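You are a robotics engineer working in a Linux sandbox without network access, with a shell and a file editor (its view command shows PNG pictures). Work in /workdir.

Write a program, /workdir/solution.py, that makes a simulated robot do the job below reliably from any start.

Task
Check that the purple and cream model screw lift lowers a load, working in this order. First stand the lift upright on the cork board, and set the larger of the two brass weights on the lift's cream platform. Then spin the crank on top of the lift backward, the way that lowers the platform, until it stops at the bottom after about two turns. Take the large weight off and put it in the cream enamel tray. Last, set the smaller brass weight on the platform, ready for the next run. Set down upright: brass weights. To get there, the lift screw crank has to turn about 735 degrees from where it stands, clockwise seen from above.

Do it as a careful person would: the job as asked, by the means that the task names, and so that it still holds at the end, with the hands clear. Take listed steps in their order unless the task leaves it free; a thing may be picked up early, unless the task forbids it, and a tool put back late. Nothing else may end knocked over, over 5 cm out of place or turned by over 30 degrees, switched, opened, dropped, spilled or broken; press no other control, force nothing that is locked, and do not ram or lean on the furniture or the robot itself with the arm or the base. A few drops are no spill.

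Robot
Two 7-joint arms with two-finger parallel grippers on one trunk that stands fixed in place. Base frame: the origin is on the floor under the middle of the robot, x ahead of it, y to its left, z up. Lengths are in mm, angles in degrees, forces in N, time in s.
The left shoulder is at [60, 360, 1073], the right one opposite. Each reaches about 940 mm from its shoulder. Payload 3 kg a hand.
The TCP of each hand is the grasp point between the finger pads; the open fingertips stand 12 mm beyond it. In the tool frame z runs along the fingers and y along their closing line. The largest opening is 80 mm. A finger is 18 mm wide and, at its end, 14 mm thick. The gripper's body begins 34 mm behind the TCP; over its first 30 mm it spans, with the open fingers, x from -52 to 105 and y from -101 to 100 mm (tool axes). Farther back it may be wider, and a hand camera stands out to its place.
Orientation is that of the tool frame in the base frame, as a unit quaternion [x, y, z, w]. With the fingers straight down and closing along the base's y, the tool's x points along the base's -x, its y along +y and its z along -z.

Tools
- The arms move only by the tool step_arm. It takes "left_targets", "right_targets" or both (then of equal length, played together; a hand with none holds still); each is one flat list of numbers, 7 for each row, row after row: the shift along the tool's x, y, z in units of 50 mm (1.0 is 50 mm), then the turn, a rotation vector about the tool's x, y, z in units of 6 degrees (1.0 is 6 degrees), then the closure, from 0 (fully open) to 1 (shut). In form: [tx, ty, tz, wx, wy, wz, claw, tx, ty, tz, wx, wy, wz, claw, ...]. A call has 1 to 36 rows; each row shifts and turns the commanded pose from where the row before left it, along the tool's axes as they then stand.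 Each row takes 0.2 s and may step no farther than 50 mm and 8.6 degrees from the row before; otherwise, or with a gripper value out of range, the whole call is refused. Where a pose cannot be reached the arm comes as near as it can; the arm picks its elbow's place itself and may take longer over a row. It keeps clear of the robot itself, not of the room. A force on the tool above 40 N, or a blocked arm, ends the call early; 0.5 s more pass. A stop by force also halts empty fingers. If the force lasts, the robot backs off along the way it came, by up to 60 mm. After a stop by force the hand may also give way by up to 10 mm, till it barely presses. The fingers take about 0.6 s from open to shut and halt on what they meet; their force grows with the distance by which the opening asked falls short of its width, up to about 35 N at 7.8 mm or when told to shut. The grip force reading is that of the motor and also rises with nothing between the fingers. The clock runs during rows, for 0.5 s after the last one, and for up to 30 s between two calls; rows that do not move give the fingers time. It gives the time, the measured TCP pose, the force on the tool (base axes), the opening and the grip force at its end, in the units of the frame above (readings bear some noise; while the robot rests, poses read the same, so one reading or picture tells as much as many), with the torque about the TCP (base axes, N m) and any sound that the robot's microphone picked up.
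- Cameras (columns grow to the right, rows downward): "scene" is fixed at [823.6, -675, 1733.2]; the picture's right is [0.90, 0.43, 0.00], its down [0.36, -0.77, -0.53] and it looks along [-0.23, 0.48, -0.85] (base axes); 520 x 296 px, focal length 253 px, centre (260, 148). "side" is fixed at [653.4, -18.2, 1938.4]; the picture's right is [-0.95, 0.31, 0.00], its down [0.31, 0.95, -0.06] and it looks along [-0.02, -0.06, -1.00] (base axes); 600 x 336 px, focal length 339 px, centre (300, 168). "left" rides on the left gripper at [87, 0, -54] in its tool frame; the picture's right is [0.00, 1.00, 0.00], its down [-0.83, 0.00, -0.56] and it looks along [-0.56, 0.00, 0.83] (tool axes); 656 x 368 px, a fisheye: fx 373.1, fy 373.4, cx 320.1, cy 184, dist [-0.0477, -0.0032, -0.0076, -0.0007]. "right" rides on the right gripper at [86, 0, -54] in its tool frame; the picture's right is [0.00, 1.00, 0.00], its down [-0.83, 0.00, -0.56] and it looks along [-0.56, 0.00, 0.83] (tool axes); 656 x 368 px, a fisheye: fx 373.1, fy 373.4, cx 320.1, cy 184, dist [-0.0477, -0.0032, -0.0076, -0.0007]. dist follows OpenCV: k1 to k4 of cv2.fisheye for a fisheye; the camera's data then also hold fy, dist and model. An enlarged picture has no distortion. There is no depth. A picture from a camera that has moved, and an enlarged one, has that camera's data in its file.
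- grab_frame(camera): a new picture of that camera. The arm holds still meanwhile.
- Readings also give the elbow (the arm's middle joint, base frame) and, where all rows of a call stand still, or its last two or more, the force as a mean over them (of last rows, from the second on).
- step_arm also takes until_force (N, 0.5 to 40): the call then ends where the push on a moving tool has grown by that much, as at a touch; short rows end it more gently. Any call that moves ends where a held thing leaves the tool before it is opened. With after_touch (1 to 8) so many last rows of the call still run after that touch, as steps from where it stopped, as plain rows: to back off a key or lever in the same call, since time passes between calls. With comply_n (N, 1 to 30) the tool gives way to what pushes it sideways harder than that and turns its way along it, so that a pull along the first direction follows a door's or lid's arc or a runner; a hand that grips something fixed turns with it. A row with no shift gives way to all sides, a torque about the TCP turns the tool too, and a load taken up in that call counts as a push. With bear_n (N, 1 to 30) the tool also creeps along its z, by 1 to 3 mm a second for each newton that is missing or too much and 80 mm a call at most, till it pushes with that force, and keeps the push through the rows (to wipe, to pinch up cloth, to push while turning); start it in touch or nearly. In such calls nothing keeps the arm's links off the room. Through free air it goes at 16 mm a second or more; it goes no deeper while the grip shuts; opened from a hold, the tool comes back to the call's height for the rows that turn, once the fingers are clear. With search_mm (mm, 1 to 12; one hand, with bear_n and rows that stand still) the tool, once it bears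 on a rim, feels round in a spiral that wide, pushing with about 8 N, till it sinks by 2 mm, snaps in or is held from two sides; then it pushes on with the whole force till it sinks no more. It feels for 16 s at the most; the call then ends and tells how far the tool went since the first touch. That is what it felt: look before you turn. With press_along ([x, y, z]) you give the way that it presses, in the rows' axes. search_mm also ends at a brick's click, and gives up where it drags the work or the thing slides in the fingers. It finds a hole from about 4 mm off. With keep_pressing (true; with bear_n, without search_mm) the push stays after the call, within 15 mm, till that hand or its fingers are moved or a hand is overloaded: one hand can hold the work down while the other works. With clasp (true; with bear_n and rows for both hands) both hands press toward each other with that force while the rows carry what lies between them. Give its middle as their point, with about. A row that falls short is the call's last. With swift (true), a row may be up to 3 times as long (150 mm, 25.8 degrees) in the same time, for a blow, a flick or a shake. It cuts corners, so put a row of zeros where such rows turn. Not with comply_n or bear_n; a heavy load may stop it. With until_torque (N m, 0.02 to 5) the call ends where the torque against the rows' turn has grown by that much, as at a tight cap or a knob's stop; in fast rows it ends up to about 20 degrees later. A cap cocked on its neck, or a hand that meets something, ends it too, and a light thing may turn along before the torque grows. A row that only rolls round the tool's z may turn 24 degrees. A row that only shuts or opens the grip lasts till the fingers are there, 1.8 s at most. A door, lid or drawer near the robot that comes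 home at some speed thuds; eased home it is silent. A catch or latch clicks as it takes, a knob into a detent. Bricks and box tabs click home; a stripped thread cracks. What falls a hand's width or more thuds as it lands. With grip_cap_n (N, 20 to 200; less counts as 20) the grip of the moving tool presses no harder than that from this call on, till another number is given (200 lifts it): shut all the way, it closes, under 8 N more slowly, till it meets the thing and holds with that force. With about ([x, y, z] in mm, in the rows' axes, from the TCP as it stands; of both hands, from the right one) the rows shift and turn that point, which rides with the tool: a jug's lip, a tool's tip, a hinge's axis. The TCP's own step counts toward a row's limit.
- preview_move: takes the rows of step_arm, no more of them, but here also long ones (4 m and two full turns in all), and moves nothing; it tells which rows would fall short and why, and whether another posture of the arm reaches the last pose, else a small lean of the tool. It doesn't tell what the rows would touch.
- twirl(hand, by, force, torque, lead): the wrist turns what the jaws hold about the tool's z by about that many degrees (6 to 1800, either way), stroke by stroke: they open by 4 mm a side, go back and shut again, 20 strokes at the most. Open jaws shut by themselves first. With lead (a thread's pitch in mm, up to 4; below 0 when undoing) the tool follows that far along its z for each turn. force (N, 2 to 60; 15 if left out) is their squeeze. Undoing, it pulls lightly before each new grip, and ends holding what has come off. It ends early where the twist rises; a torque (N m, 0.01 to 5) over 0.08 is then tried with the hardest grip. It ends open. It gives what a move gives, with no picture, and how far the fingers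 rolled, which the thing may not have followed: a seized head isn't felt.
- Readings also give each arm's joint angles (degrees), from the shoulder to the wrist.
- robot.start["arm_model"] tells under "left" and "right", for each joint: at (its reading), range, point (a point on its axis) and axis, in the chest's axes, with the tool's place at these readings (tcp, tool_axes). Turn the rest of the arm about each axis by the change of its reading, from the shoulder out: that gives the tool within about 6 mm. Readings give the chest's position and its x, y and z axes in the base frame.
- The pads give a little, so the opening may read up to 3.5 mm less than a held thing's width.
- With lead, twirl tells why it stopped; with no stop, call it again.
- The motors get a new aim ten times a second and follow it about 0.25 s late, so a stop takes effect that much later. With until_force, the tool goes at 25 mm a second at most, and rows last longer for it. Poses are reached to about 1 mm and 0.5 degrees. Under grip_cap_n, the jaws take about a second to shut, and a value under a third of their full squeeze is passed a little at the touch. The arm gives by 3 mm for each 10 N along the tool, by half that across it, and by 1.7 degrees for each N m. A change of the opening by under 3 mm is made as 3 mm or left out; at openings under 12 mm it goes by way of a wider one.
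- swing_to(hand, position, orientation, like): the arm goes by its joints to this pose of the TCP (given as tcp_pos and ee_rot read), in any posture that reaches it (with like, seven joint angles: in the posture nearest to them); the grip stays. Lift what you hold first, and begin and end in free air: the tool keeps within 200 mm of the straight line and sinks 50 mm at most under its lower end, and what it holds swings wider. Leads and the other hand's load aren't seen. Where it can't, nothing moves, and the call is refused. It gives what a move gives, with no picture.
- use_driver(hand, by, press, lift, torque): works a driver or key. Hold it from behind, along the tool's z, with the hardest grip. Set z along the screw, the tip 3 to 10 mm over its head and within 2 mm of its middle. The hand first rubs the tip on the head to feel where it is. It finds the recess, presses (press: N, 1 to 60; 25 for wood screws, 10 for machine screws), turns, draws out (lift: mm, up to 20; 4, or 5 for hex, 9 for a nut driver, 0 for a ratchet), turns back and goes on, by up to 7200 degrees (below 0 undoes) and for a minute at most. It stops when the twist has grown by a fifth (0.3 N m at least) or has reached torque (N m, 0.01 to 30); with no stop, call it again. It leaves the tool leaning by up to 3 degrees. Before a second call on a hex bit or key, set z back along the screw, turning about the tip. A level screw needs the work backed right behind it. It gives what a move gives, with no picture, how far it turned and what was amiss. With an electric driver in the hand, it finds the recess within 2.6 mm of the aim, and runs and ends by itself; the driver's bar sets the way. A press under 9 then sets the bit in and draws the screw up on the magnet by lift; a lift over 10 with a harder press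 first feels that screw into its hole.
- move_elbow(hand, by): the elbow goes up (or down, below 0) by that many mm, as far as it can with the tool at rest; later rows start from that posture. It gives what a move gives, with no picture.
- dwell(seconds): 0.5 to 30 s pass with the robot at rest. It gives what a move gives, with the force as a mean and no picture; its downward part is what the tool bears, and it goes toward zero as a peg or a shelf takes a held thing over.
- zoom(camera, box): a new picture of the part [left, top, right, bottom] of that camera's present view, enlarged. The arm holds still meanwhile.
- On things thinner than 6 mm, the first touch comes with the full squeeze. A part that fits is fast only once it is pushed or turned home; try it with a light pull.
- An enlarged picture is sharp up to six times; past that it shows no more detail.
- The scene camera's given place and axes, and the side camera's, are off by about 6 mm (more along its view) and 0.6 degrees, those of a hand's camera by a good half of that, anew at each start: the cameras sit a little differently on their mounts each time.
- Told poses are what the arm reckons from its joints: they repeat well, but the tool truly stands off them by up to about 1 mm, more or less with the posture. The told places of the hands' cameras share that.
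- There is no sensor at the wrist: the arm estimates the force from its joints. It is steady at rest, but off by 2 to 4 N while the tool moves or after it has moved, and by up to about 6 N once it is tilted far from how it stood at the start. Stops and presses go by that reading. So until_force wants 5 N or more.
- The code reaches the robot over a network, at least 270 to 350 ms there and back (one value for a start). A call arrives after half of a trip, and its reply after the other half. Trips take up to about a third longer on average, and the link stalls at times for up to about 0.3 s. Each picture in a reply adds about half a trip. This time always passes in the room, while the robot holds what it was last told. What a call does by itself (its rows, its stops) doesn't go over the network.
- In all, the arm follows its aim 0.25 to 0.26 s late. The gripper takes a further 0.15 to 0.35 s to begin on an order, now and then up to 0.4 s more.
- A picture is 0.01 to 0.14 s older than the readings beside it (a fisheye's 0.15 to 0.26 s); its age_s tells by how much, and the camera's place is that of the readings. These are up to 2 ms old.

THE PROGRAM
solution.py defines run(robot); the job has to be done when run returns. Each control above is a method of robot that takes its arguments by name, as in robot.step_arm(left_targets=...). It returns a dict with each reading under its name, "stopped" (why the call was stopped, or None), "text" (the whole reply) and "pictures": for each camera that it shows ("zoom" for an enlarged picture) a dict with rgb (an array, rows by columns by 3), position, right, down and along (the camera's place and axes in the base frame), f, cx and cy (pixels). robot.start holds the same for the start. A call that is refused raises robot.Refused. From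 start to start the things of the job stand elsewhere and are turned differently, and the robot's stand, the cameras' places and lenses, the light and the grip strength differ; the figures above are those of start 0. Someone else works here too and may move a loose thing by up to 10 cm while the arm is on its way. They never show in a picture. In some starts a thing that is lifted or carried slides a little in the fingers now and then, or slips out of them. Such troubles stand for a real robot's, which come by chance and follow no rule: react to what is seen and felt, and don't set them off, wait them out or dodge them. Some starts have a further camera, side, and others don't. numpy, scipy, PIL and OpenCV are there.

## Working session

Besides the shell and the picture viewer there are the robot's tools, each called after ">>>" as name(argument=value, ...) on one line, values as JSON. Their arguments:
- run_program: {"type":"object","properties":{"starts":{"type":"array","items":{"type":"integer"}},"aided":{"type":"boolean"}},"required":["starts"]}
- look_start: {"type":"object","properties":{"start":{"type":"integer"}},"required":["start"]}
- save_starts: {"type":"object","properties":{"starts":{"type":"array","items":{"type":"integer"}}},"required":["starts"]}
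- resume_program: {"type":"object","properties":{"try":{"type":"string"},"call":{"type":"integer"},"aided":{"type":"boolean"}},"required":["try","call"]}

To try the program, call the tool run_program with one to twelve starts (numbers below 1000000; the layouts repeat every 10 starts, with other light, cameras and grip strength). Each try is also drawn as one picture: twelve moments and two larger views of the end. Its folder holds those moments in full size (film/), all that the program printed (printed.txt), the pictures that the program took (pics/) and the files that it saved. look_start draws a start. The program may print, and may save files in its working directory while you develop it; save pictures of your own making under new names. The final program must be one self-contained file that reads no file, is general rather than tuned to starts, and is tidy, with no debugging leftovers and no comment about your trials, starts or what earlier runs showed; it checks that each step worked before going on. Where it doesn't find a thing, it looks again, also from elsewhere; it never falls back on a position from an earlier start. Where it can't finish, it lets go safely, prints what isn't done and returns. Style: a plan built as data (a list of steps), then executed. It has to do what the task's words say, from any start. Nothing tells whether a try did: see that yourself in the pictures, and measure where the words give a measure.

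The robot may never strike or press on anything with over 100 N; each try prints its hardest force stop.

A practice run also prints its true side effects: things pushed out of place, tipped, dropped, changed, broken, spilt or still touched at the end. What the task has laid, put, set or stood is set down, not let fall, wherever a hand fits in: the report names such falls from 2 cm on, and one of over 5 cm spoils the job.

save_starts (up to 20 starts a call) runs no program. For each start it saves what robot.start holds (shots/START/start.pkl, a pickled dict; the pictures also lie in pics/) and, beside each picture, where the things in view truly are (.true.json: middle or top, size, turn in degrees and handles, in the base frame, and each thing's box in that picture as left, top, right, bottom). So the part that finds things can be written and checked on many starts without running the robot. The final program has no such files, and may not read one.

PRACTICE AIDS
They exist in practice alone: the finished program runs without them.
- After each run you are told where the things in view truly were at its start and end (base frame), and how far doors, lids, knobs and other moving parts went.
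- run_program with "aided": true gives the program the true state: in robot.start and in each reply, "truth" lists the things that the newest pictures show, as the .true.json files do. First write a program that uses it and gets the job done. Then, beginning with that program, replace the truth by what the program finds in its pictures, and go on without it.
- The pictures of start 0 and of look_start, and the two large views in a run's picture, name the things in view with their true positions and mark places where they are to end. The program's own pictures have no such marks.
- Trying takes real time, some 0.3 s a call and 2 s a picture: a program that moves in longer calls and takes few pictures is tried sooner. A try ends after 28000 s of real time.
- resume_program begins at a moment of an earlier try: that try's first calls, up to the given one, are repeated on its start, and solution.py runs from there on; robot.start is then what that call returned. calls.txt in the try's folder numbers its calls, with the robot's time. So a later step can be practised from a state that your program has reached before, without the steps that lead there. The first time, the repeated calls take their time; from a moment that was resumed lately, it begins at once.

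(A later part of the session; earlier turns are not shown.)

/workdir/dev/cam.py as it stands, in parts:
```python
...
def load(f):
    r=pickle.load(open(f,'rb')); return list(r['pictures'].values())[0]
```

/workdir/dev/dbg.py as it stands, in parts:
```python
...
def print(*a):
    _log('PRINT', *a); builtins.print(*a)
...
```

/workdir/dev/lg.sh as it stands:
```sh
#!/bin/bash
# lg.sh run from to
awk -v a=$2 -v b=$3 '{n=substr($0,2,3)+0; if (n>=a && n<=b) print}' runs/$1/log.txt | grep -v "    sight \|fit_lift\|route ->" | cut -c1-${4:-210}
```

```bash
cd /workdir; dev/lg.sh 008_start100 248 400 230 | grep -v "TRUTH crank" | head -70; sed -n 1,5p runs/008_start100/calls.txt | cut -c1-250
```

```text
[249  471.9]    arm right 4 {'until_force': 10} stop: - [722.5, -73.9, 940.0] F [-0.1, 0.1, 1.2] o 40.0 J [ -5  45  38  81 -29  64  -5] 
[250  473.9]    arm right 3 {} stop: - [722.5, -73.9, 940.2] F [0.0, 0.3, 1.2] o 11.8 J [ -5  45  38  81 -29  64  -5] 
[251  476.8]    TRUTH large brass weight [669.0, -126.0, 810.0] -> [667.0, -128.0, 810.0] -34.0 tilt 0
[255  482.7]   crank_travel -> 1.00 
[255  482.7]   find  right lift -> ([ 672.9 -114.4  767.7] -25.0) 
[255  482.7] perform  [put the large weight in the tray   [large weight ] 10]
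[257  486.3]   find  right tray -> ([ 808.2 -457.8  760. ] 98.0) 
[262  493.7]   find  right large weight -> ([ 665.8 -127.7  789.4] 0.0) 
[262  493.7]   transfers -> [21.3, 21.6] 
[265  499.2]   confirm large weight 0.63 [0. 0. 0.]
[266  502.9]    arm right 4 {'until_force': 10} stop: - [657.6, -150.2, 857.2] F [-2.2, 0.0, 0.9] o 52.0 J [-24  36  41 120   2  16 -62] 
[267  502.9]   confirm large weight 0.71 [0. 0. 0.]
[268  506.6]    arm right 4 {'until_force': 10} stop: - [665.6, -127.4, 807.0] F [-2.2, -0.5, 2.0] o 52.0 J [-17  44  36 116  -1  12 -61] 
[269  506.6]   confirm large weight 0.79 [0. 0. 0.]
[270  509.1]    arm right 3 {} stop: - [665.1, -127.3, 807.0] F [-2.3, 0.2, 1.9] o 31.8 J [-17  44  36 116  -1  12 -61] 
[271  510.6]    TRUTH large brass weight [665.0, -127.0, 810.0] -> [666.0, -127.0, 833.0] -34.0 tilt 0
[272  510.6]   sag large weight 0.62 [ 0.  0. -4.]
[273  514.7]    TRUTH large brass weight [666.0, -127.0, 833.0] -> [692.0, -273.0, 820.0] -57.0 tilt 0
[274  517.7]    TRUTH large brass weight [692.0, -273.0, 820.0] -> [692.0, -271.0, 818.0] -48.0 tilt 72
[274  517.7] INJECT ([ 690.4 -272.6  818. ] 45.8 -45.0) True
[275  519.4]    TRUTH large brass weight [692.0, -271.0, 818.0] -> [736.0, -273.0, 776.0] 163.0 tilt 90
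[279  525.2]    arm right 3 {} stop: - [710.2, -252.8, 858.2] F [0.1, -0.8, 0.0] o 0.0 J [ 18  68  -2  42 -20 110 -30] 
[279  525.2] PRINT Setback in 'put the large weight in the tray': injected drop
[279  525.2] let_go 
[280  526.6]    arm right 3 {} stop: - [710.2, -252.8, 858.2] F [0.1, -0.6, 0.1] o 0.0 J [ 18  68  -2  42 -20 110 -30] 
[282  529.3] PRINT Setback in 'put the large weight in the tray': the right hand did not arrive (out of reach)
[282  529.3] let_go 
[284  531.6] PRINT Setback in 'put the large weight in the tray': the right hand did not arrive (out of reach)
[284  531.6] let_go 
[286  533.7] PRINT Setback in 'put the large weight in the tray': the right hand did not arrive (out of reach)
[286  533.7] let_go 
[288  536.0] PRINT Setback in 'put the large weight in the tray': the right hand did not arrive (out of reach)
[288  536.0] let_go 
[291  540.3]   find  right tray -> ([ 808.2 -457.8  760. ] 98.0) 
[295  546.2]   find  right large weight -> ([ 734.8 -275.8  760. ] -108.0) 
[295  546.2]   transfers -> [] 
[295  546.2]   transfers -> [] 
[295  546.2]   transfers -> [12.8] 
[296  546.2] carry  large weight T12.8 right g([ 0.  0. 18.] 180.0 -33.0) take([ 734.8 -275.8  778. ] 72.0 -33.0) put([ 630. -360.  778.] 132.0 31.0) z806
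[298  552.0]   confirm large weight(lying) 0.77 [0. 0. 0.]
[299  555.7]    arm right 4 {'until_force': 10} stop: - [744.1, -247.1, 824.6] F [1.5, -0.2, 0.4] o 44.5 J [ 35  60 -28  70  -3  73 -55] 
[300  555.7]   confirm large weight(lying) 0.81 [0. 0. 0.]
[301  559.7]    arm right 4 {'until_force': 10} stop: stopped in row 4 (right hand): the arm was blocked (forearm on something ou [736.6, -273.6, 783.5] F [-0.6, 0.0, 0.7] o 44.5 J [ 33  61 -28  75  -4  66 -55] 
[301  559.7] PRINT Setback in 'put the large weight in the tray': the right hand did not arrive (stopped in row 4 (right hand): the arm was blocked (forearm on something outside); the commanded pose is now the measured one)
[301  559.7] let_go 
[304  565.6]   find  right tray -> ([ 808.2 -457.8  760. ] 98.0) 
[308  571.4]   find  right large weight -> ([ 735.  -275.5  760. ] -107.8) 
[308  571.4]   transfers -> [] 
[308  571.4]   transfers -> [] 
[308  571.4]   transfers -> [12.8] 
[309  571.4] carry  large weight T12.8 right g([ 0.  0. 18.] 180.0 -33.0) take([ 735.  -275.5  778. ] 72.2 -33.0) put([ 630. -360.  778.] 132.0 31.0) z806
[311  577.2]   confirm large weight(lying) 0.79 [0. 0. 0.]
[312  580.9]    arm right 4 {'until_force': 10} stop: - [744.4, -247.1, 823.7] F [1.2, 0.7, 1.4] o 44.0 J [ 36  60 -30  70  -2  73 -56] 
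[313  580.9]   confirm large weight(lying) 0.85 [0. 0. 0.]
[314  584.9]    arm right 4 {'until_force': 10} stop: stopped in row 4 (right hand): the arm was blocked (forearm on something ou [739.1, -272.2, 786.6] F [0.5, 1.1, 0.8] o 44.0 J [ 34  61 -29  74  -2  66 -56] 
[314  584.9] PRINT Setback in 'put the large weight in the tray': the right hand did not arrive (stopped in row 4 (right hand): the arm was blocked (forearm on something outside); the commanded pose is now the measured one)
[314  584.9] let_go 
[317  591.2]   find  right tray -> ([ 808.2 -457.8  760. ] 98.5) 
[321  597.1]   find  right large weight -> ([ 735.6 -275.7  760. ] -108.0) 
[321  597.1]   transfers -> [] 
[321  597.1]   transfers -> [] 
[321  597.1]   transfers -> [12.9] 
[322  597.1] carry  large weight T12.9 right g([ 0.  0. 18.] 180.0 -33.0) take([ 735.6 -275.7  778. ] 72.0 -33.0) put([ 630. -360.  778.] 132.0 31.0) z806
[324  603.0]   confirm large weight(lying) 0.73 [0. 0. 0.]
[325  606.8]    arm right 5 {'until_force': 10} stop: - [745.0, -247.3, 823.7] F [0.2, -0.5, 1.5] o 44.0 J [ 36  61 -30  69  -1  74 -56] 
[326  606.8]   confirm large weight(lying) 0.81 [0. 0. 0.]
[327  610.9]    arm right 4 {'until_force': 10} stop: stopped in row 4 (right hand): the arm was blocked (forearm on something ou [740.7, -269.7, 788.1] F [1.2, -0.6, -0.5] o 44.0 J [ 34  61 -29  74  -1  67 -56] 
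[327  610.9] PRINT Setback in 'put the large weight in the tray': the right hand did not arrive (stopped in row 4 (right hand): the arm was blocked (forearm on something outside); the commanded pose is now the measured one)
[327  610.9] let_go 
[330  616.9]   find  right tray -> ([ 808.2 -457.8  760. ] 98.0) 
1 1.5 s step_arm
2 3.2 s step_arm
3 3.5 s grab_frame
4 9.1 s step_arm
5 10.1 s step_arm
```

```bash
cd /workdir; dev/lg.sh 008_start102 10 400 230 | head -90
```

```text
[ 12   27.4]   crank_travel -> 734.50 
[ 12   27.4]   find  left lift -> ([660.1  89.7 760. ] -87.3) 
[ 14   30.4]   find  left cork board -> ([848.7 -95.7 760. ] 90.0) 
[ 14   30.4]   transfers -> [37.6, 40.3, 44.8] 
[ 17   35.6]   confirm lift 0.65 [0. 0. 0.]
[ 18   39.3]    TRUTH model screw lift [660.0, 90.0, 831.0] -> [650.0, 40.0, 831.0] -85.0 tilt 0
[ 18   39.3]    arm left 4 {'until_force': 10} stop: - [694.1, 161.9, 928.5] F [-0.6, -0.6, 3.5] o 62.9 J [-35  40  51 108  19  38 -96] 
[ 19   39.3]   confirm lift 0.34 [-12. -24.   0.]
[ 19   39.3] PRINT Setback in 'stand the lift on the cork board': the lift is no longer where it was
[ 19   39.3] let_go 
[ 24   47.8]   crank_travel -> 735.50 
[ 24   47.8]   find  left lift -> ([650.5  39.4 760.1] -85.2) 
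[ 26   50.8]   find  left cork board -> ([848.7 -95.7 760. ] 90.5) 
[ 26   50.8]   transfers -> [38.0, 40.5, 45.0] 
[ 29   55.6]   confirm lift 0.64 [0. 0. 0.]
[ 30   59.3]    arm left 4 {'until_force': 10} stop: - [681.3, 112.9, 927.2] F [-1.6, 0.0, 2.0] o 62.9 J [-43  54  65 111 -11  30 -71] 
[ 31   59.3]   confirm lift 0.68 [ 0. -6.  0.]
[ 32   62.9]    arm left 4 {'until_force': 10} stop: - [685.0, 76.6, 887.5] F [-1.3, -1.0, 2.0] o 62.9 J [-35  58  60 108 -13  26 -70] 
[ 33   62.9]   confirm lift 0.85 [ 0. -6.  0.]
[ 34   65.7]    arm left 3 {} stop: - [685.0, 76.7, 887.4] F [-0.8, -1.3, 2.5] o 25.5 J [-35  58  60 108 -13  26 -69] 
[ 35   67.2]    TRUTH model screw lift [651.0, 40.0, 831.0] -> [651.0, 40.0, 852.0] -85.0 tilt 0
[ 36   67.2]   sag lift 0.85 [0. 0. 2.]
[ 37   70.1]    TRUTH model screw lift [650.0, 40.0, 852.0] -> [767.0, 39.0, 858.0] -66.0 tilt 0
[ 37   70.1] INJECT ([786.8  85.2 915.1] -65.5 42.1) False
[ 38   71.9]    TRUTH model screw lift [767.0, 39.0, 858.0] -> [768.0, 47.0, 835.0] -68.0 tilt 4
[ 38   71.9]    TRUTH crank 727.9
[ 42   78.6]    arm left 3 {} stop: - [776.0, 110.6, 957.6] F [-1.1, -0.7, 1.6] o 0.0 J [-29  51  55  97  -8  24 -55] 
[ 42   78.6] PRINT Setback in 'stand the lift on the cork board': injected drop
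[ 42   78.6] let_go 
[ 43   80.0]    arm left 3 {} stop: - [776.1, 110.6, 957.6] F [-1.1, -0.8, 1.5] o 0.0 J [-29  51  55  97  -8  24 -55] 
[ 87  168.3] PRINT Setback in 'stand the lift on the cork board': the left hand did not arrive (out of reach)
[ 87  168.3] let_go 
[131  255.2] PRINT Setback in 'stand the lift on the cork board': the left hand did not arrive (out of reach)
[131  255.2] let_go 
[172  330.9] PRINT Setback in 'stand the lift on the cork board': the left hand did not arrive (out of reach)
[172  330.9] let_go 
[215  414.5] PRINT Setback in 'stand the lift on the cork board': the left hand did not arrive (out of reach)
[215  414.5] let_go 
[256  499.0] PRINT Setback in 'stand the lift on the cork board': the left hand did not arrive (out of reach)
[256  499.0] let_go 
[300  583.5] PRINT Setback in 'stand the lift on the cork board': the left hand did not arrive (out of reach)
[300  583.5] let_go 
[341  660.9] PRINT Setback in 'stand the lift on the cork board': the left hand did not arrive (out of reach)
[341  660.9] let_go 
[399  771.2] PRINT Setback in 'stand the lift on the cork board': the lift is not to be seen
[399  771.2] let_go 
```

```bash
cd /workdir; awk '{n=substr($0,2,3)+0; if (n>=42 && n<=90) print}' runs/008_start102/log.txt | cut -c1-200; ls runs/008_start102 | head -40; cat dev/lib.py
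```

```text
[ 42   78.6]    arm left 3 {} stop: - [776.0, 110.6, 957.6] F [-1.1, -0.7, 1.6] o 0.0 J [-29  51  55  97  -8  24 -55] 
[ 42   78.6] PRINT Setback in 'stand the lift on the cork board': injected drop
[ 42   78.6] let_go 
[ 43   80.0]    arm left 3 {} stop: - [776.1, 110.6, 957.6] F [-1.1, -0.8, 1.5] o 0.0 J [-29  51  55  97  -8  24 -55] 
[ 46   85.4]     sight lift 0.82([771.2  43.4 760. ] -67.0)
[ 46   85.4]   fit_lift -> [([768.6  45.5 765.5] -66.9) [-2.9  1.   3.3 -0.3  0.2 -0.1] 1.06] 
[ 50   93.5]     sight lift 0.83([771.8  43.4 760. ] -66.5)
[ 50   93.5]   fit_lift -> [([768.6  44.8 765.1] -66.8) [-2.9  1.   3.3 -0.3  0.2 -0.1] 1.10] 
[ 53   97.2]     sight lift 0.82([772.4  44.1 760. ] -66.5)
[ 53   97.2]   fit_lift -> [([768.7  45.4 765.5] -66.8) [-2.9  1.   3.3 -0.3  0.2 -0.1] 1.09] 
[ 60  112.5]     sight lift 0.82([771.5  43.8 760. ] -67.0)
[ 60  112.5]   fit_lift -> [([768.8  44.8 765.2] -66.8) [-2.9  1.   3.3 -0.3  0.2 -0.1] 1.12] 
[ 62  115.3]     sight lift 0.19([987.  202.6 760. ] 0.0)
[ 66  122.8]     sight lift 0.81([772.4  43.6 760. ] -67.0)
[ 66  122.8]   fit_lift -> [([768.8  45.7 765.9] -66.9) [-2.9  1.   3.3 -0.3  0.2 -0.1] 1.09] 
[ 68  125.5]     sight lift 0.51([972.8 174.6 760. ] 21.5)
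[ 75  141.2]     sight lift 0.81([772.1  44.6 760. ] -67.0)
[ 75  141.2]   fit_lift -> [([769.2  45.8 766.6] -66.8) [-2.9  1.   3.3 -0.3  0.2 -0.1] 1.12] 
[ 80  153.5]     sight lift 0.82([771.7  43.5 760. ] -66.5)
[ 80  153.5]   fit_lift -> [([768.8  45.1 765.3] -66.8) [-2.9  1.   3.3 -0.3  0.2 -0.1] 1.10] 
[ 86  164.8]     sight lift 0.82([772.   43.7 760. ] -67.0)
[ 86  164.8]   fit_lift -> [([768.9  45.1 766. ] -66.8) [-2.9  1.   3.3 -0.3  0.2 -0.1] 1.14] 
[ 87  168.3] PRINT Setback in 'stand the lift on the cork board': the left hand did not arrive (out of reach)
[ 87  168.3] let_go 
[ 89  170.2]     sight lift 0.81([772.5  43.6 760. ] -66.0)
[ 89  170.2]   fit_lift -> [([768.5  44.9 765.3] -66.9) [-2.9  1.   3.3 -0.3  0.2 -0.1] 1.06] 
c003.pkl
c006.pkl
c008.pkl
c010.pkl
c012.pkl
c014.pkl
c017.pkl
c019.pkl
c022.pkl
c024.pkl
c026.pkl
c029.pkl
c031.pkl
c033.pkl
c036.pkl
c046.pkl
c048.pkl
c050.pkl
c053.pkl
c056.pkl
c060.pkl
c062.pkl
c064.pkl
c066.pkl
c068.pkl
c071.pkl
c075.pkl
c077.pkl
c080.pkl
c083.pkl
c086.pkl
c089.pkl
c091.pkl
c093.pkl
c096.pkl
c099.pkl
c103.pkl
c105.pkl
c107.pkl
c109.pkl
import pickle, glob, sys, os
import numpy as np
for _p in ('p1_base','p2_sight','p3_arm','p4_scene','p5_job'):
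    exec(open(f'/workdir/dev/{_p}.py').read())
np.set_printoptions(precision=1, suppress=True, linewidth=250)
from PIL import Image
def lv(path):
    d = pickle.load(open(path,'rb'))
    v = View(d['pic'], d['axes'], d['mount'], d['wood'])
    pose = Pose(*d['pose'])
    v.hide(pose.world(f * [1.2, 1, 1.05]) for f in finger_points(d['opening']))
    return v, pose, d
def outline(img, view, pts, col=(255,0,0), k=1):
    hull = cv2.convexHull(np.round(view.project(pts) * k * 8).astype(np.int32))
    cv2.polylines(img, [hull], True, col, 1, cv2.LINE_AA, shift=3)
def cmap(m): return np.repeat((np.clip(m+0.5,0,1)*255).astype(np.uint8)[...,None],3,2)
def row(imgs, h=360):
    return np.hstack([cv2.resize(np.ascontiguousarray(i).astype(np.uint8), (int(i.shape[1]*h/i.shape[0]), h)) for i in imgs])
def col(rows):
    w = max(r.shape[1] for r in rows)
    return np.vstack([np.pad(r, ((0,0),(0,w-r.shape[1]),(0,0))) for r in rows])
def save(img, p): Image.fromarray(img.astype(np.uint8)).save(p)
```

```bash
cd /workdir; awk '{n=substr($0,2,3)+0; if (n>=20 && n<=140) print}' runs/008_start104/log.txt | cut -c1-200 | head -100
```

```text
[ 20   41.6]    arm left 4 {'until_force': 10} stop: - [741.6, 296.9, 886.8] F [1.4, 0.4, 1.2] o 63.0 J [-26  40  41 115  52 -14 -76] 
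[ 21   41.6]   confirm lift 0.97 [0. 0. 0.]
[ 22   44.1]    arm left 3 {} stop: - [741.6, 296.7, 887.0] F [1.7, -0.2, 0.8] o 25.3 J [-26  40  41 115  52 -14 -76] 
[ 23   45.5]    TRUTH model screw lift [762.0, 252.0, 831.0] -> [762.0, 253.0, 851.0] -20.0 tilt 0
[ 24   45.5]   sag lift 0.89 [0. 0. 0.]
[ 25   49.1]    TRUTH model screw lift [763.0, 253.0, 852.0] -> [723.0, 103.0, 859.0] -47.0 tilt 0
[ 25   49.1] INJECT ([726.1 152.5 915.6] -46.3 42.2) False
[ 26   50.7]    TRUTH model screw lift [723.0, 103.0, 859.0] -> [708.0, 111.0, 836.0] -48.0 tilt 4
[ 26   50.7]    TRUTH crank 729.6
[ 30   56.3]    arm left 3 {} stop: - [707.5, 171.9, 957.8] F [-0.1, -0.1, -0.7] o 0.0 J [-20  26  41 118  48   8 -81] 
[ 30   56.3] PRINT Setback in 'stand the lift on the cork board': injected drop
[ 30   56.3] let_go 
[ 31   57.8]    arm left 3 {} stop: - [707.5, 171.9, 957.8] F [-0.1, 0.0, -0.5] o 0.0 J [-20  26  41 118  48   8 -81] 
[ 34   62.7]     sight lift 0.81([710.2 106.8 768. ] -47.0)
[ 34   62.7]   fit_lift -> [([711.  107.7 766.3] -47.2) [ 4.1  2.5 -1.9 -0.1  0.2  0.2] 1.00] 
[ 38   69.0]     sight lift 0.82([710.6 107.3 768. ] -47.5)
[ 38   69.0]   fit_lift -> [([710.7 107.5 767.1] -47.1) [ 4.1  2.5 -1.9 -0.1  0.2  0.2] 1.07] 
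[ 44   81.0]     sight lift 0.83([710.7 107.4 768. ] -47.0)
[ 44   81.0]   fit_lift -> [([711.1 108.3 767.9] -47.1) [ 4.1  2.5 -1.9 -0.1  0.2  0.2] 1.09] 
[ 48   87.6]     sight lift 0.82([711.4 107.3 768. ] -48.0)
[ 48   87.6]   fit_lift -> [([710.8 107.5 767.3] -47.2) [ 4.1  2.5 -1.9 -0.1  0.2  0.2] 1.05] 
[ 55  102.3]     sight lift 0.82([710.3 107.3 768. ] -46.5)
[ 55  102.3]   fit_lift -> [([710.8 108.2 766.3] -47.1) [ 4.1  2.5 -1.9 -0.1  0.2  0.2] 1.06] 
[ 57  105.0]     sight lift 0.18([926.  299.1 760. ] 89.0)
[ 62  114.6]     sight lift 0.82([710.7 106.4 768. ] -46.5)
[ 62  114.6]   fit_lift -> [([710.9 107.4 766.6] -47.0) [ 4.1  2.5 -1.9 -0.1  0.2  0.2] 1.10] 
[ 65  118.2]     sight lift 0.20([814.9  71.5 760. ] 179.0)
[ 72  130.1]     sight lift 0.83([710.9 107.1 768. ] -47.0)
[ 72  130.1]   fit_lift -> [([710.5 107.3 767. ] -47.2) [ 4.1  2.5 -1.9 -0.1  0.2  0.2] 1.06] 
[ 77  139.1]     sight lift 0.82([711.1 107.4 768. ] -47.0)
[ 77  139.1]   fit_lift -> [([710.6 107.6 766.5] -47.2) [ 4.1  2.5 -1.9 -0.1  0.2  0.2] 1.02] 
[ 84  152.5]     sight lift 0.83([711.6 107.5 768. ] -47.0)
[ 84  152.5]   fit_lift -> [([710.7 107.9 767.6] -47.1) [ 4.1  2.5 -1.9 -0.1  0.2  0.2] 1.10] 
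[ 84  152.5] PRINT Setback in 'stand the lift on the cork board': the lift is not to be seen
[ 84  152.5] let_go 
[ 86  154.4]     sight lift 0.81([710.2 106.7 768. ] -47.5)
[ 86  154.4]   fit_lift -> [([710.5 107.5 766.4] -47.2) [ 4.1  2.5 -1.9 -0.1  0.2  0.2] 0.99] 
[ 86  154.4]   crank_travel -> 734.50 
[ 86  154.4]   find  left lift -> ([710.5 107.5 766.4] -47.2) 
[ 88  157.3]     sight cork board 0.61([805.   -3.5 760. ] 98.0)
[ 88  157.3]   find  left cork board -> ([805.   -3.5 760. ] 98.0) 
[ 88  157.3]   transfers -> [23.7, 24.0, 24.8] 
[ 88  157.3]   route -> ok 
[ 89  157.3] carry  lift T23.7 left g([-34.  37. 127.] 0.0 42.0) take([714.5 157.6 893.4] -47.2 42.0) put([821.3  25.7 895. ] -74.4 42.0) z915
[ 91  162.1]   confirm lift 0.80 [0. 0. 0.]
[ 92  165.8]    arm left 4 {'until_force': 10} stop: - [689.9, 184.4, 932.9] F [-0.1, -1.4, -1.0] o 63.0 J [-40  36  55 126   5   0 -50] 
[ 93  165.8]   confirm lift 0.85 [0. 0. 0.]
[ 94  169.4]    arm left 4 {'until_force': 10} stop: - [714.5, 158.0, 894.8] F [0.0, -0.4, -1.7] o 63.0 J [-29  42  47 119   4  -3 -50] 
[ 95  169.4]   confirm lift 0.89 [0. 0. 0.]
[ 96  172.2]    arm left 3 {} stop: - [714.3, 157.7, 894.0] F [0.2, -0.2, -1.1] o 25.1 J [-28  42  46 119   4  -3 -50] 
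[ 97  173.7]    TRUTH model screw lift [708.0, 111.0, 836.0] -> [708.0, 112.0, 856.0] -48.0 tilt 4
[ 98  173.7]   sag lift 0.88 [ 0.  0. -6.]
[ 99  176.6]    TRUTH model screw lift [709.0, 112.0, 857.0] -> [750.0, 52.0, 856.0] -61.0 tilt 1
[100  176.6]   sag lift 0.93 [ 0.  0. -6.]
[101  179.2]    TRUTH model screw lift [750.0, 52.0, 856.0] -> [794.0, -9.0, 861.0] -75.0 tilt 1
[102  179.2]   sag lift 0.87 [ 0.  0. -6.]
[104  180.9]   sag lift 0.92 [ 0.  0. -6.]
[105  184.7]    TRUTH model screw lift [793.0, -10.0, 861.0] -> [793.0, -9.0, 839.0] -75.0 tilt 0
[105  184.7]    arm left 14 {'until_force': 6.0} stop: stopped in row 12 (left hand): the force on the tool changed by as much as  [821.7, 25.3, 898.4] F [-0.5, -1.0, -4.4] o 25.1 J [-10  66  46  69  
[109  191.5]     sight lift 0.94([793.5  -9.1 768. ] -75.0)
[109  191.5]   fit_lift -> [([793.8  -9.3 767.4] -75.0) [ 4.1  2.5 -1.9 -0.1  0.2  0.2] 0.35] 
[109  191.5]   crank_travel -> 730.50 
[109  191.5]   find  left lift -> ([793.8  -9.3 767.4] -75.0) 
[111  194.4]     sight cork board 0.59([805.4   1.3 760. ] 96.0)
[111  194.4]   find  left cork board -> ([805.4   1.3 760. ] 96.0) 
[111  194.4] perform  [set the large weight on the platform   [large weight ] 10]
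[115  203.0]     sight lift 0.89([796.2  -9.7 768. ] -75.0)
[117  207.7]     sight lift 0.93([791.1 -12.3 768. ] -75.0)
[119  210.8]     sight lift 0.92([792.5 -12.  768. ] -75.0)
[119  210.8]   fit_lift -> [([793.9  -8.6 768. ] -75.2) [-0.5  3.6 -0.5 -0.1 -0.2  0.2] 0.32] 
[119  210.8]   crank_travel -> 731.00 
[119  210.8]   find  right lift -> ([793.9  -8.6 768. ] -75.2) 
[123  217.7]   find  right large weight -> ([ 554.2 -161.   760. ] 0.0) 
[123  217.7]   transfers -> [9.8, 12.8] 
[123  217.7]   route -> ok 
[126  223.7]   confirm large weight 0.79 [0. 0. 0.]
[127  227.3]    arm right 4 {'until_force': 10} stop: - [531.4, -170.3, 826.6] F [1.4, 0.4, 1.6] o 52.0 J [ 25  22  -5 149  -8 -18   7] 
[128  227.3]   confirm large weight 0.79 [0. 0. 0.]
[129  230.9]    arm right 4 {'until_force': 10} stop: - [554.1, -161.2, 777.8] F [2.3, 0.7, 1.9] o 52.0 J [ 23  32  -1 142  -2 -21   2] 
[130  230.9]   confirm large weight 0.81 [0. 0. 0.]
[131  233.4]    arm right 3 {} stop: - [554.2, -161.2, 778.0] F [1.7, 0.4, 1.8] o 31.7 J [ 23  32  -1 142  -2 -21   2] 
[132  234.8]    TRUTH large brass weight [554.0, -161.0, 780.0] -> [554.0, -161.0, 803.0] 54.0 tilt 0
[133  234.8]   sag large weight 0.94 [0. 0. 0.]
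[134  237.1]    TRUTH large brass weight [554.0, -161.0, 802.0] -> [588.0, -133.0, 808.0] 52.0 tilt 0
[135  239.9]    TRUTH large brass weight [588.0, -133.0, 808.0] -> [589.0, -132.0, 807.0] 84.0 tilt 72
[135  239.9] INJECT ([ 587.6 -132.4  805.9] 20.5 -45.1) True
[136  241.7]    TRUTH large brass weight [589.0, -132.0, 807.0] -> [609.0, -124.0, 776.0] 154.0 tilt 128
[140  247.6]    arm right 3 {} stop: - [614.6, -122.8, 846.2] F [1.9, 2.0, 0.7] o 0.0 J [ 23  58   0  61   1 106   2] 
[140  247.6] PRINT Setback in 'set the large weight on the platform': injected drop
[140  247.6] let_go 
```

```bash
cd /workdir; sed -n 278,292p runs/008_start100/calls.txt; python - <<'E'
import pickle
s=pickle.load(open('shots/0/start.pkl','rb'))
m=s['arm_model']['right']
for k,v in m.items(): print(k,v)
E
ls runs/008_start100 | grep -v pkl; cat runs/008_start100/*.txt | grep -i "short" | head -5
```

```text
278 523.3 s step_arm
279 525.2 s step_arm
280 526.6 s step_arm
281 527.8 s step_arm
282 529.3 s step_arm
283 530.4 s step_arm
284 531.6 s step_arm
285 532.7 s step_arm
286 533.7 s step_arm
287 534.8 s step_arm
288 536.0 s step_arm
289 537.0 s step_arm
290 540.3 s step_arm
291 540.6 s zoom
292 543.2 s step_arm
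at [18.56, -5.73, 5.39, 113.14, 0.62, 72.57, 23.77]
range [[-164.0, 164.0], [-99.0, 99.0], [-164.0, 164.0], [6.0, 174.0], [-164.0, 164.0], [-33.0, 179.0], [-209.0, 119.0]]
point [[60.0, -360.0, 0.0], [60.0, -360.0, 0.0], [30.1, -370.0, 314.4], [105.1, -336.7, 322.6], [462.7, -178.4, 286.2], [462.7, -178.4, 286.2], [543.2, -142.9, 179.2]]
axis [[0.0, 0.0, 1.0], [-0.3183, 0.948, 0.0], [-0.0946, -0.0318, 0.995], [-0.4055, 0.914, -0.0094], [0.8732, 0.3843, -0.2997], [-0.4026, 0.9154, 0.0009], [-0.0006, 0.0007, -1.0]]
slides [False, False, False, False, False, False, False]
tcp [543.2, -142.8, 79.2]
tool_axes [[-1.0, 0.0005, 0.0006], [0.0005, 1.0, 0.0007], [-0.0006, 0.0007, -1.0]]
calls.txt
film
film.png
log.txt
pics
printed.txt
solution.py
```

```bash
cd /workdir; awk '{n=substr($0,2,3)+0; if (n>=140 && n<=400) print}' runs/008_start104/log.txt | grep -v "    sight \|fit_lift\|route ->" | cut -c1-220 | head -70; echo ======; dev/lg.sh 008_start107 20 400 220 | head -70
```

```text
[140  247.6]    arm right 3 {} stop: - [614.6, -122.8, 846.2] F [1.9, 2.0, 0.7] o 0.0 J [ 23  58   0  61   1 106   2] 
[140  247.6] PRINT Setback in 'set the large weight on the platform': injected drop
[140  247.6] let_go 
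[141  249.2]    arm right 3 {} stop: - [614.6, -122.8, 846.2] F [1.8, 1.9, 0.9] o 0.0 J [ 23  58   0  61   1 106   2] 
[143  252.2] PRINT Setback in 'set the large weight on the platform': the right hand did not arrive (out of reach)
[143  252.2] let_go 
[145  254.4] PRINT Setback in 'set the large weight on the platform': the right hand did not arrive (out of reach)
[145  254.4] let_go 
[147  256.7] PRINT Setback in 'set the large weight on the platform': the right hand did not arrive (out of reach)
[147  256.7] let_go 
[149  258.7] PRINT Setback in 'set the large weight on the platform': the right hand did not arrive (out of reach)
[149  258.7] let_go 
[151  260.8] PRINT Setback in 'set the large weight on the platform': the right hand did not arrive (out of reach)
[151  260.8] let_go 
[154  265.0]   crank_travel -> 729.50 
[154  265.0]   find  right lift -> ([793.9  -8.4 768.4] -75.1) 
[158  271.3]   find  right large weight -> ([ 610.3 -123.8  760. ] -155.0) 
[158  271.3]   transfers -> [18.1] 
[159  271.3]    preview right hand would fall short: row 1, 2, 3 (row 1: the arm is stretched; short by 34.0 mm and 9.0 degrees; another posture of the arm reaches the last pose)
[159  271.3]   transfers -> [] 
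[159  271.3]   transfers -> [5.1, 7.7, 17.8] 
[160  271.3] carry  large weight T5.1 right g([ 0.  0. 18.] 180.0 -33.0) take([ 610.3 -123.8  778. ] 25.0 -33.0) put([ 600. -120.  778.] 156.0 31.0) z806
[162  278.1]   confirm large weight(lying) 0.58 [0. 0. 0.]
[163  281.9]    arm right 4 {'until_force': 10} stop: - [637.8, -111.8, 823.4] F [1.0, -0.5, 2.4] o 43.5 J [29 54 -8 70  5 89 -4] 
[164  281.9]   confirm large weight(lying) 0.54 [-6.  0.  0.]
[165  285.5]    arm right 4 {'until_force': 10} stop: - [609.9, -123.4, 778.4] F [1.6, 2.4, 2.4] o 43.5 J [30 52 -8 81  5 80 -4] 
[166  285.5]   confirm large weight(lying) 0.56 [-6.  0.  0.]
[167  288.5]    TRUTH large brass weight [609.0, -124.0, 776.0] -> [609.0, -124.0, 776.0] 156.0 tilt 127
[167  288.5]    arm right 3 {} stop: - [610.0, -123.4, 778.4] F [1.7, 2.4, 2.5] o 31.3 J [30 52 -8 81  5 80 -4] 
[168  290.0]    TRUTH large brass weight [609.0, -124.0, 776.0] -> [610.0, -124.0, 797.0] 156.0 tilt 127
[169  290.0]   sag large weight(lying) 0.57 [  0.   0. -10.]
[169  290.0] PRINT Setback in 'set the large weight on the platform': the large weight has slid in the fingers
[169  290.0] let_go 
[170  292.0]    arm right 3 {} stop: - [610.8, -123.6, 799.8] F [1.3, 0.8, 0.0] o 31.3 J [29 51 -8 81  5 82 -4] 
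[171  295.1]    TRUTH large brass weight [610.0, -124.0, 798.0] -> [610.0, -124.0, 776.0] 156.0 tilt 127
[171  295.1]    arm right 36 {'until_force': 6.0} stop: stopped in row 11 (right hand): the force on the tool changed by as much as [611.5, -123.8, 778.3] F [2.4, 1.0, 0.5] o 31.3 J [29 53 -7 80  5 81 -4] 
[172  296.9]    TRUTH large brass weight [610.0, -124.0, 776.0] -> [608.0, -119.0, 776.0] 172.0 tilt 127
[173  298.7]    TRUTH large brass weight [608.0, -119.0, 776.0] -> [608.0, -113.0, 776.0] -161.0 tilt 128
[175  301.3]   crank_travel -> 729.50 
[175  301.3]   find  right lift -> ([794.2  -8.4 768.5] -75.1) 
[180  310.0]   find  right large weight -> ([ 603.3 -110.1  760. ] 0.0) 
[180  310.0]   transfers -> [9.9, 12.9] 
[181  310.0] carry  large weight T9.9 right g([ 0.  0. 18.] 0.0 27.0) take([ 603.3 -110.1  778. ] 24.7 27.0) put([779.5 -12.4 824.4] 13.8 27.0) z806
[183  316.2]   confirm large weight 0.44 [0. 0. 0.]
[184  319.8]    arm right 4 {'until_force': 10} stop: - [580.4, -120.8, 826.7] F [-0.1, -0.5, 1.7] o 52.0 J [ 24  27   2 137   8 -11  -7] 
[185  319.8]   confirm large weight 0.38 [6. 6. 0.]
[186  323.5]    arm right 4 {'until_force': 10} stop: - [603.6, -110.0, 777.7] F [-0.1, 0.4, 0.1] o 52.0 J [ 24  37   2 129   7 -13  -7] 
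[187  323.5]   confirm large weight 0.48 [6. 0. 0.]
[188  326.0]    TRUTH large brass weight [608.0, -113.0, 776.0] -> [603.0, -111.0, 779.0] -161.0 tilt 131
[188  326.0]    arm right 3 {} stop: - [603.5, -110.3, 777.3] F [0.4, 1.1, 0.9] o 32.7 J [ 24  37   2 129   7 -14  -7] 
[189  327.4]    TRUTH large brass weight [603.0, -111.0, 779.0] -> [603.0, -111.0, 803.0] -161.0 tilt 131
[190  327.4]   sag large weight 0.75 [0. 0. 4.]
[191  330.0]    TRUTH large brass weight [603.0, -111.0, 802.0] -> [657.0, -69.0, 808.0] -166.0 tilt 131
[192  330.0]   sag large weight 0.78 [0. 0. 4.]
[193  333.0]    TRUTH large brass weight [656.0, -69.0, 807.0] -> [710.0, -30.0, 839.0] -172.0 tilt 131
[194  333.0]   sag large weight 0.73 [0. 0. 4.]
[195  335.4]    TRUTH large brass weight [710.0, -30.0, 839.0] -> [779.0, -12.0, 840.0] -172.0 tilt 131
[196  335.4]   sag large weight 0.61 [0. 0. 0.]
[197  338.6]    TRUTH large brass weight [779.0, -12.0, 840.0] -> [780.0, -12.0, 823.0] -172.0 tilt 130
[197  338.6]    arm right 9 {'until_force': 6.0} stop: - [780.1, -11.4, 820.7] F [1.0, 1.0, 2.6] o 32.4 J [ 40  56 -17  82  16  18   6] 
[198  340.1]    arm right 3 {} stop: - [779.9, -11.5, 820.6] F [0.1, 0.7, 2.9] o 32.4 J [ 40  56 -17  82  16  18   6] 
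[199  340.1]   sag large weight 0.75 [0. 0. 4.]
[200  345.5]    TRUTH large brass weight [779.0, -12.0, 823.0] -> [602.0, -111.0, 792.0] -162.0 tilt 131
[200  345.5] PRINT Setback in 'set the large weight on the platform': the large weight did not come to rest where it should
[200  345.5] let_go 
[201  346.9]    arm right 3 {} stop: - [602.6, -110.3, 789.8] F [1.6, 0.2, -0.9] o 32.7 J [ 24  35   3 130  11 -12 -10] 
[202  349.6]    TRUTH large brass weight [602.0, -111.0, 792.0] -> [602.0, -111.0, 777.0] -162.0 tilt 130
[202  349.6]    arm right 36 {'until_force': 6.0} stop: stopped in row 9 (right hand): the force on the tool changed by as much as  [602.8, -110.6, 775.0] F [1.5, 0.3, 0.9] o 32.4 J [ 23  37   3 129  10 -13 -10] 
[203  351.4]    TRUTH large brass weight [602.0, -111.0, 777.0] -> [587.0, -113.0, 776.0] -77.0 tilt 90
[206  355.9]   crank_travel -> 730.00 
======
[ 20   39.2]   confirm lift 0.91 [0. 0. 0.]
[ 21   42.9]    arm left 4 {'until_force': 10} stop: - [673.0, 274.8, 886.8] F [-1.2, 0.2, -1.0] o 63.0 J [ -8  25  15 117  11  33 -69] 
[ 22   42.9]   confirm lift 0.90 [0. 0. 0.]
[ 23   45.9]    arm left 3 {} stop: - [672.9, 274.9, 886.8] F [-1.4, -0.1, -0.8] o 25.3 J [ -8  24  15 118  11  32 -69] 
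[ 24   47.3]    TRUTH model screw lift [653.0, 229.0, 831.0] -> [653.0, 229.0, 853.0] -65.0 tilt 0
[ 25   47.3]   sag lift 0.87 [0. 0. 0.]
[ 26   51.5]    TRUTH model screw lift [653.0, 229.0, 853.0] -> [702.0, 42.0, 859.0] -30.0 tilt 0
[ 26   51.5] INJECT ([691.6  90.9 915.4] -30.4 14.2) False
[ 27   53.4]    TRUTH model screw lift [702.0, 42.0, 859.0] -> [701.0, 49.0, 835.0] -26.0 tilt 4
[ 27   53.4]    TRUTH crank 732.8
[ 31   59.2]    arm left 3 {} stop: - [682.9, 96.2, 966.4] F [-0.2, -0.7, -0.7] o 0.0 J [ 19  22   4 108   0  36  -8] 
[ 31   59.2] PRINT Setback in 'stand the lift on the cork board': injected drop
[ 31   59.2] let_go 
[ 32   60.7]    arm left 3 {} stop: - [682.9, 96.2, 966.4] F [-0.3, -0.7, -0.7] o 0.0 J [ 19  22   4 108   0  36  -8] 
[ 35   64.9]   crank_travel -> 749.50 
[ 35   64.9]   find  left lift -> ([699.8  44.8 763.5] -25.8) 
[ 37   68.0]   find  left cork board -> ([735.2 -65.  760. ] 87.0) 
[ 37   68.0]   transfers -> [12.5, 12.9, 13.3] 
[ 38   68.0] carry  lift T12.5 left g([-34.  37. 127.] 0.0 14.0) take([685.3  92.9 890.5] -25.8 14.0) put([704.9 -36.4 895. ] -6.4 14.0) z915
[ 40   72.6]   confirm lift 0.65 [0. 0. 0.]
[ 41   76.3]    arm left 4 {'until_force': 10} stop: - [673.4, 99.4, 944.4] F [-0.9, 0.3, -1.3] o 63.4 J [ 18  23   5 111  -3  32  -1] 
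[ 42   76.3]   confirm lift 0.67 [0. 0. 0.]
[ 43   80.0]    arm left 4 {'until_force': 10} stop: - [685.1, 91.8, 890.2] F [-1.9, -0.5, -1.9] o 63.4 J [ 19  30   4 109  -4  27   0] 
[ 44   80.0]   confirm lift 0.82 [0. 0. 0.]
[ 45   83.0]    TRUTH model screw lift [701.0, 49.0, 835.0] -> [698.0, 41.0, 835.0] -24.0 tilt 4
[ 45   83.0]    arm left 3 {} stop: - [684.9, 91.7, 890.7] F [-1.4, -0.9, -1.0] o 26.1 J [ 18  30   6 109  -2  28  -2] 
[ 46   84.5]    TRUTH model screw lift [698.0, 41.0, 835.0] -> [699.0, 48.0, 853.0] -25.0 tilt 1
[ 47   84.5]   sag lift 0.86 [0. 0. 2.]
[ 48   87.1]    TRUTH model screw lift [699.0, 47.0, 852.0] -> [717.0, -15.0, 855.0] -14.0 tilt 1
[ 49   87.1]   sag lift 0.89 [0. 0. 0.]
[ 50   89.5]    TRUTH model screw lift [717.0, -15.0, 855.0] -> [735.0, -76.0, 856.0] -5.0 tilt 0
[ 51   89.5]   sag lift 0.90 [0. 0. 0.]
[ 53   91.1]   sag lift 0.89 [0. 0. 0.]
[ 54   94.5]    TRUTH model screw lift [734.0, -76.0, 854.0] -> [734.0, -75.0, 839.0] -5.0 tilt 0
[ 54   94.5]    arm left 11 {'until_force': 6.0} stop: stopped in row 10 (left hand): the force on the tool changed by as much as  [704.7, -36.3, 898.4] F [-0.6, -1.1, -3.8] o 25.3 J [35 42 -3 86 -7 39 32] 
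[ 58   99.9]   crank_travel -> 734.00 
[ 58   99.9]   find  left lift -> ([734.5 -76.1 767.8] -4.6) 
[ 60  102.8]   find  left cork board -> ([735.4 -61.5 760. ] 87.0) 
[ 60  102.8] perform  [set the large weight on the platform   [large weight ] 10]
[ 68  121.3]   crank_travel -> 732.50 
[ 68  121.3]   find  right lift -> ([734.1 -74.8 768. ] -5.0) 
[ 72  128.7]   find  right large weight -> ([ 775.7 -243.6  760. ] 0.0) 
[ 72  128.7]   transfers -> [12.0, 14.3] 
[ 75  135.2]   confirm large weight 0.83 [0. 0. 0.]
[ 76  138.8]    arm right 4 {'until_force': 10} stop: - [751.2, -247.5, 826.6] F [-2.3, 0.4, 1.5] o 52.0 J [ 14  40  -3 110  13   3 -10] 
[ 77  138.8]   confirm large weight 0.78 [0. 0. 0.]
[ 78  142.5]    arm right 4 {'until_force': 10} stop: - [774.8, -244.0, 778.2] F [-2.2, 2.0, 2.2] o 52.0 J [ 13  49  -2 101  13   3 -10] 
[ 79  142.5]   confirm large weight 0.89 [0. 0. 0.]
[ 80  145.0]    arm right 3 {} stop: - [774.7, -244.0, 778.3] F [-2.1, 1.9, 2.4] o 31.5 J [ 13  49  -2 102  13   3 -10] 
[ 81  146.5]    TRUTH large brass weight [777.0, -244.0, 780.0] -> [778.0, -243.0, 802.0] -37.0 tilt 0
[ 82  146.5]   sag large weight 0.93 [0. 0. 0.]
[ 83  148.7]    TRUTH large brass weight [778.0, -243.0, 802.0] -> [772.0, -233.0, 808.0] -27.0 tilt 0
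[ 84  151.4]    TRUTH large brass weight [772.0, -233.0, 808.0] -> [772.0, -233.0, 806.0] -39.0 tilt 50
[ 84  151.4] PRINT Setback in 'set the large weight on the platform': the right hand did not arrive (out of reach)
[ 84  151.4] let_go 
[ 85  152.8]    arm right 3 {} stop: - [769.5, -233.7, 806.8] F [-0.2, -0.6, -2.1] o 31.5 J [12 81 -6 23  3 98 -9] 
[ 86  156.0]    TRUTH large brass weight [772.0, -233.0, 806.0] -> [771.0, -233.0, 785.0] -39.0 tilt 50
[ 86  156.0]    arm right 36 {'until_force': 6.0} stop: stopped in row 11 (right hand): the force on the tool changed by as much as [768.4, -234.0, 784.9] F [1.5, -0.1, 1.5] o 31.5 J [12 81 -5 27  2 95 -9] 
[ 87  157.9]    TRUTH large brass weight [771.0, -233.0, 785.0] -> [787.0, -225.0, 776.0] -70.0 tilt 90
[ 89  160.9] PRINT Setback in 'set the large weight on the platform': the right hand did not arrive (out of reach)
[ 89  160.9] let_go 
[ 91  163.4] PRINT Setback in 'set the large weight on the platform': the right hand did not arrive (out of reach)
[ 91  163.4] let_go 
[ 93  165.7] PRINT Setback in 'set the large weight on the platform': the right hand did not arrive (out of reach)
[ 93  165.7] let_go 
[ 95  167.8] PRINT Setback in 'set the large weight on the platform': the right hand did not arrive (out of reach)
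[ 95  167.8] let_go 
[ 97  170.3] PRINT Setback in 'set the large weight on the platform': the right hand did not arrive (out of reach)
[ 97  170.3] let_go 
[ 99  172.5] PRINT Setback in 'set the large weight on the platform': the right hand did not arrive (out of reach)
```

View /workdir/runs/008_start100/film.png

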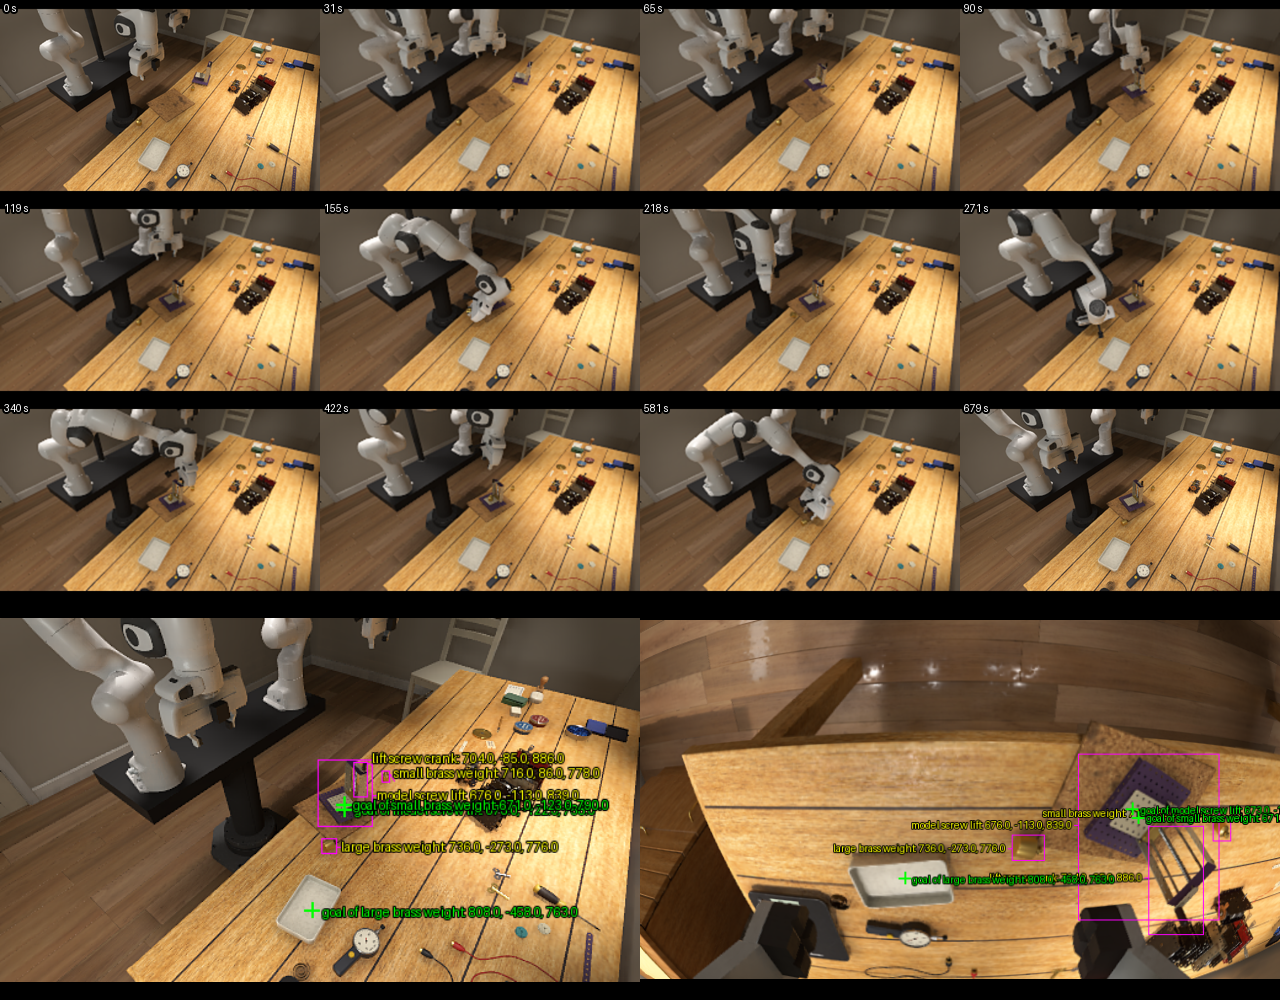

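```bash
cd /workdir; dev/lg.sh 008_start107 99 400 240 | head -40; ls runs/008_start100/film
```

```text
[ 99  172.5] PRINT Setback in 'set the large weight on the platform': the right hand did not arrive (out of reach)
[ 99  172.5] let_go 
[101  174.8]   crank_travel -> 733.50 
[101  174.8]   find  right lift -> ([734.  -74.3 767.8] -4.9) 
[105  182.4]   find  right large weight -> ([ 783.2 -225.5  760. ] -161.5) 
[105  182.4]   transfers -> [] 
[105  182.4]   transfers -> [] 
[105  182.4]   transfers -> [] 
[105  182.4]   transfers -> [] 
[105  182.4]   transfers -> [7.6, 9.0, 9.5] 
[108  189.3]   confirm large weight(lying) 0.83 [0. 0. 0.]
[109  193.1]    arm right 4 {'until_force': 10} stop: - [782.8, -225.9, 832.9] F [0.2, 0.8, 1.3] o 58.0 J [  6  50   6  78  -6  52 -95] 
[110  193.1]   confirm large weight(lying) 0.75 [0. 0. 0.]
[111  196.8]    arm right 4 {'until_force': 10} stop: - [783.0, -226.2, 778.2] F [0.3, 0.7, 2.5] o 58.0 J [  6  56   6  76  -6  48 -95] 
[112  196.8]   confirm large weight(lying) 0.75 [0. 0. 0.]
[113  199.3]    TRUTH large brass weight [787.0, -225.0, 776.0] -> [783.0, -226.0, 776.0] -72.0 tilt 91
[113  199.3]    arm right 3 {} stop: - [783.1, -225.7, 778.5] F [1.7, -0.7, 4.8] o 40.4 J [  6  56   6  76  -6  48 -95] 
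[114  200.8]    TRUTH large brass weight [783.0, -226.0, 776.0] -> [783.0, -226.0, 796.0] -72.0 tilt 91
[115  200.8]   sag large weight(lying) 0.78 [0. 0. 0.]
[116  203.0]    TRUTH large brass weight [783.0, -226.0, 797.0] -> [781.0, -229.0, 804.0] -81.0 tilt 90
[117  205.6]    TRUTH model screw lift [734.0, -75.0, 839.0] -> [735.0, -70.0, 843.0] -5.0 tilt 4
[117  205.6]    TRUTH large brass weight [781.0, -229.0, 804.0] -> [784.0, -230.0, 808.0] -82.0 tilt 90
[117  205.6]    TRUTH crank 764.7
[117  205.6]    arm right 10 {} stop: stopped in row 9 (right hand): the arm was blocked; the commanded pose is n [783.3, -227.6, 809.6] F [-2.0, -0.2, -0.6] o 40.4 J [ 33  65 -20  64 -33  70 -60] 
[117  205.6] PRINT Setback in 'set the large weight on the platform': the right hand did not arrive (stopped in row 9 (right hand): the arm was blocked; the commanded pose is now the measured one)
[117  205.6] let_go 
[118  207.0]    arm right 3 {} stop: - [783.2, -227.7, 809.4] F [-2.0, -0.1, -0.7] o 40.4 J [ 33  65 -20  64 -33  69 -60] 
[119  210.8]    TRUTH model screw lift [735.0, -70.0, 843.0] -> [736.0, -55.0, 850.0] -5.0 tilt 13
[119  210.8]    TRUTH large brass weight [784.0, -230.0, 808.0] -> [784.0, -230.0, 779.0] -82.0 tilt 90
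[119  210.8]    arm right 36 {'until_force': 6.0} stop: stopped in row 15 (right hand): the force on the tool changed by as much as [783.9, -227.6, 780.1] F [-2.4, 1.3, -0.4] o 40.4 J [ 32  68 -19  61 -32  69 -60] 
[120  212.7]    TRUTH model screw lift [736.0, -55.0, 850.0] -> [736.0, -52.0, 850.0] -6.0 tilt 14
[120  212.7]    TRUTH large brass weight [784.0, -230.0, 779.0] -> [785.0, -237.0, 776.0] -81.0 tilt 90
[121  214.6]    TRUTH model screw lift [736.0, -52.0, 850.0] -> [753.0, -26.0, 839.0] 18.0 tilt 0
[121  214.6]    TRUTH crank 757.9
[125  220.2]   crank_travel -> 755.50 
[125  220.2]   find  right lift -> ([751.9 -25.2 767.9] 18.3) 
[129  227.3]   find  right large weight -> ([ 782.1 -236.2  760. ] -171.8) 
[129  227.3]   transfers -> [] 
[129  227.3]   transfers -> [] 
[129  227.3]   transfers -> [] 
00_0s.png
01_31s.png
02_65s.png
03_90s.png
04_119s.png
05_155s.png
06_218s.png
07_271s.png
08_340s.png
09_422s.png
10_581s.png
11_679s.png
```

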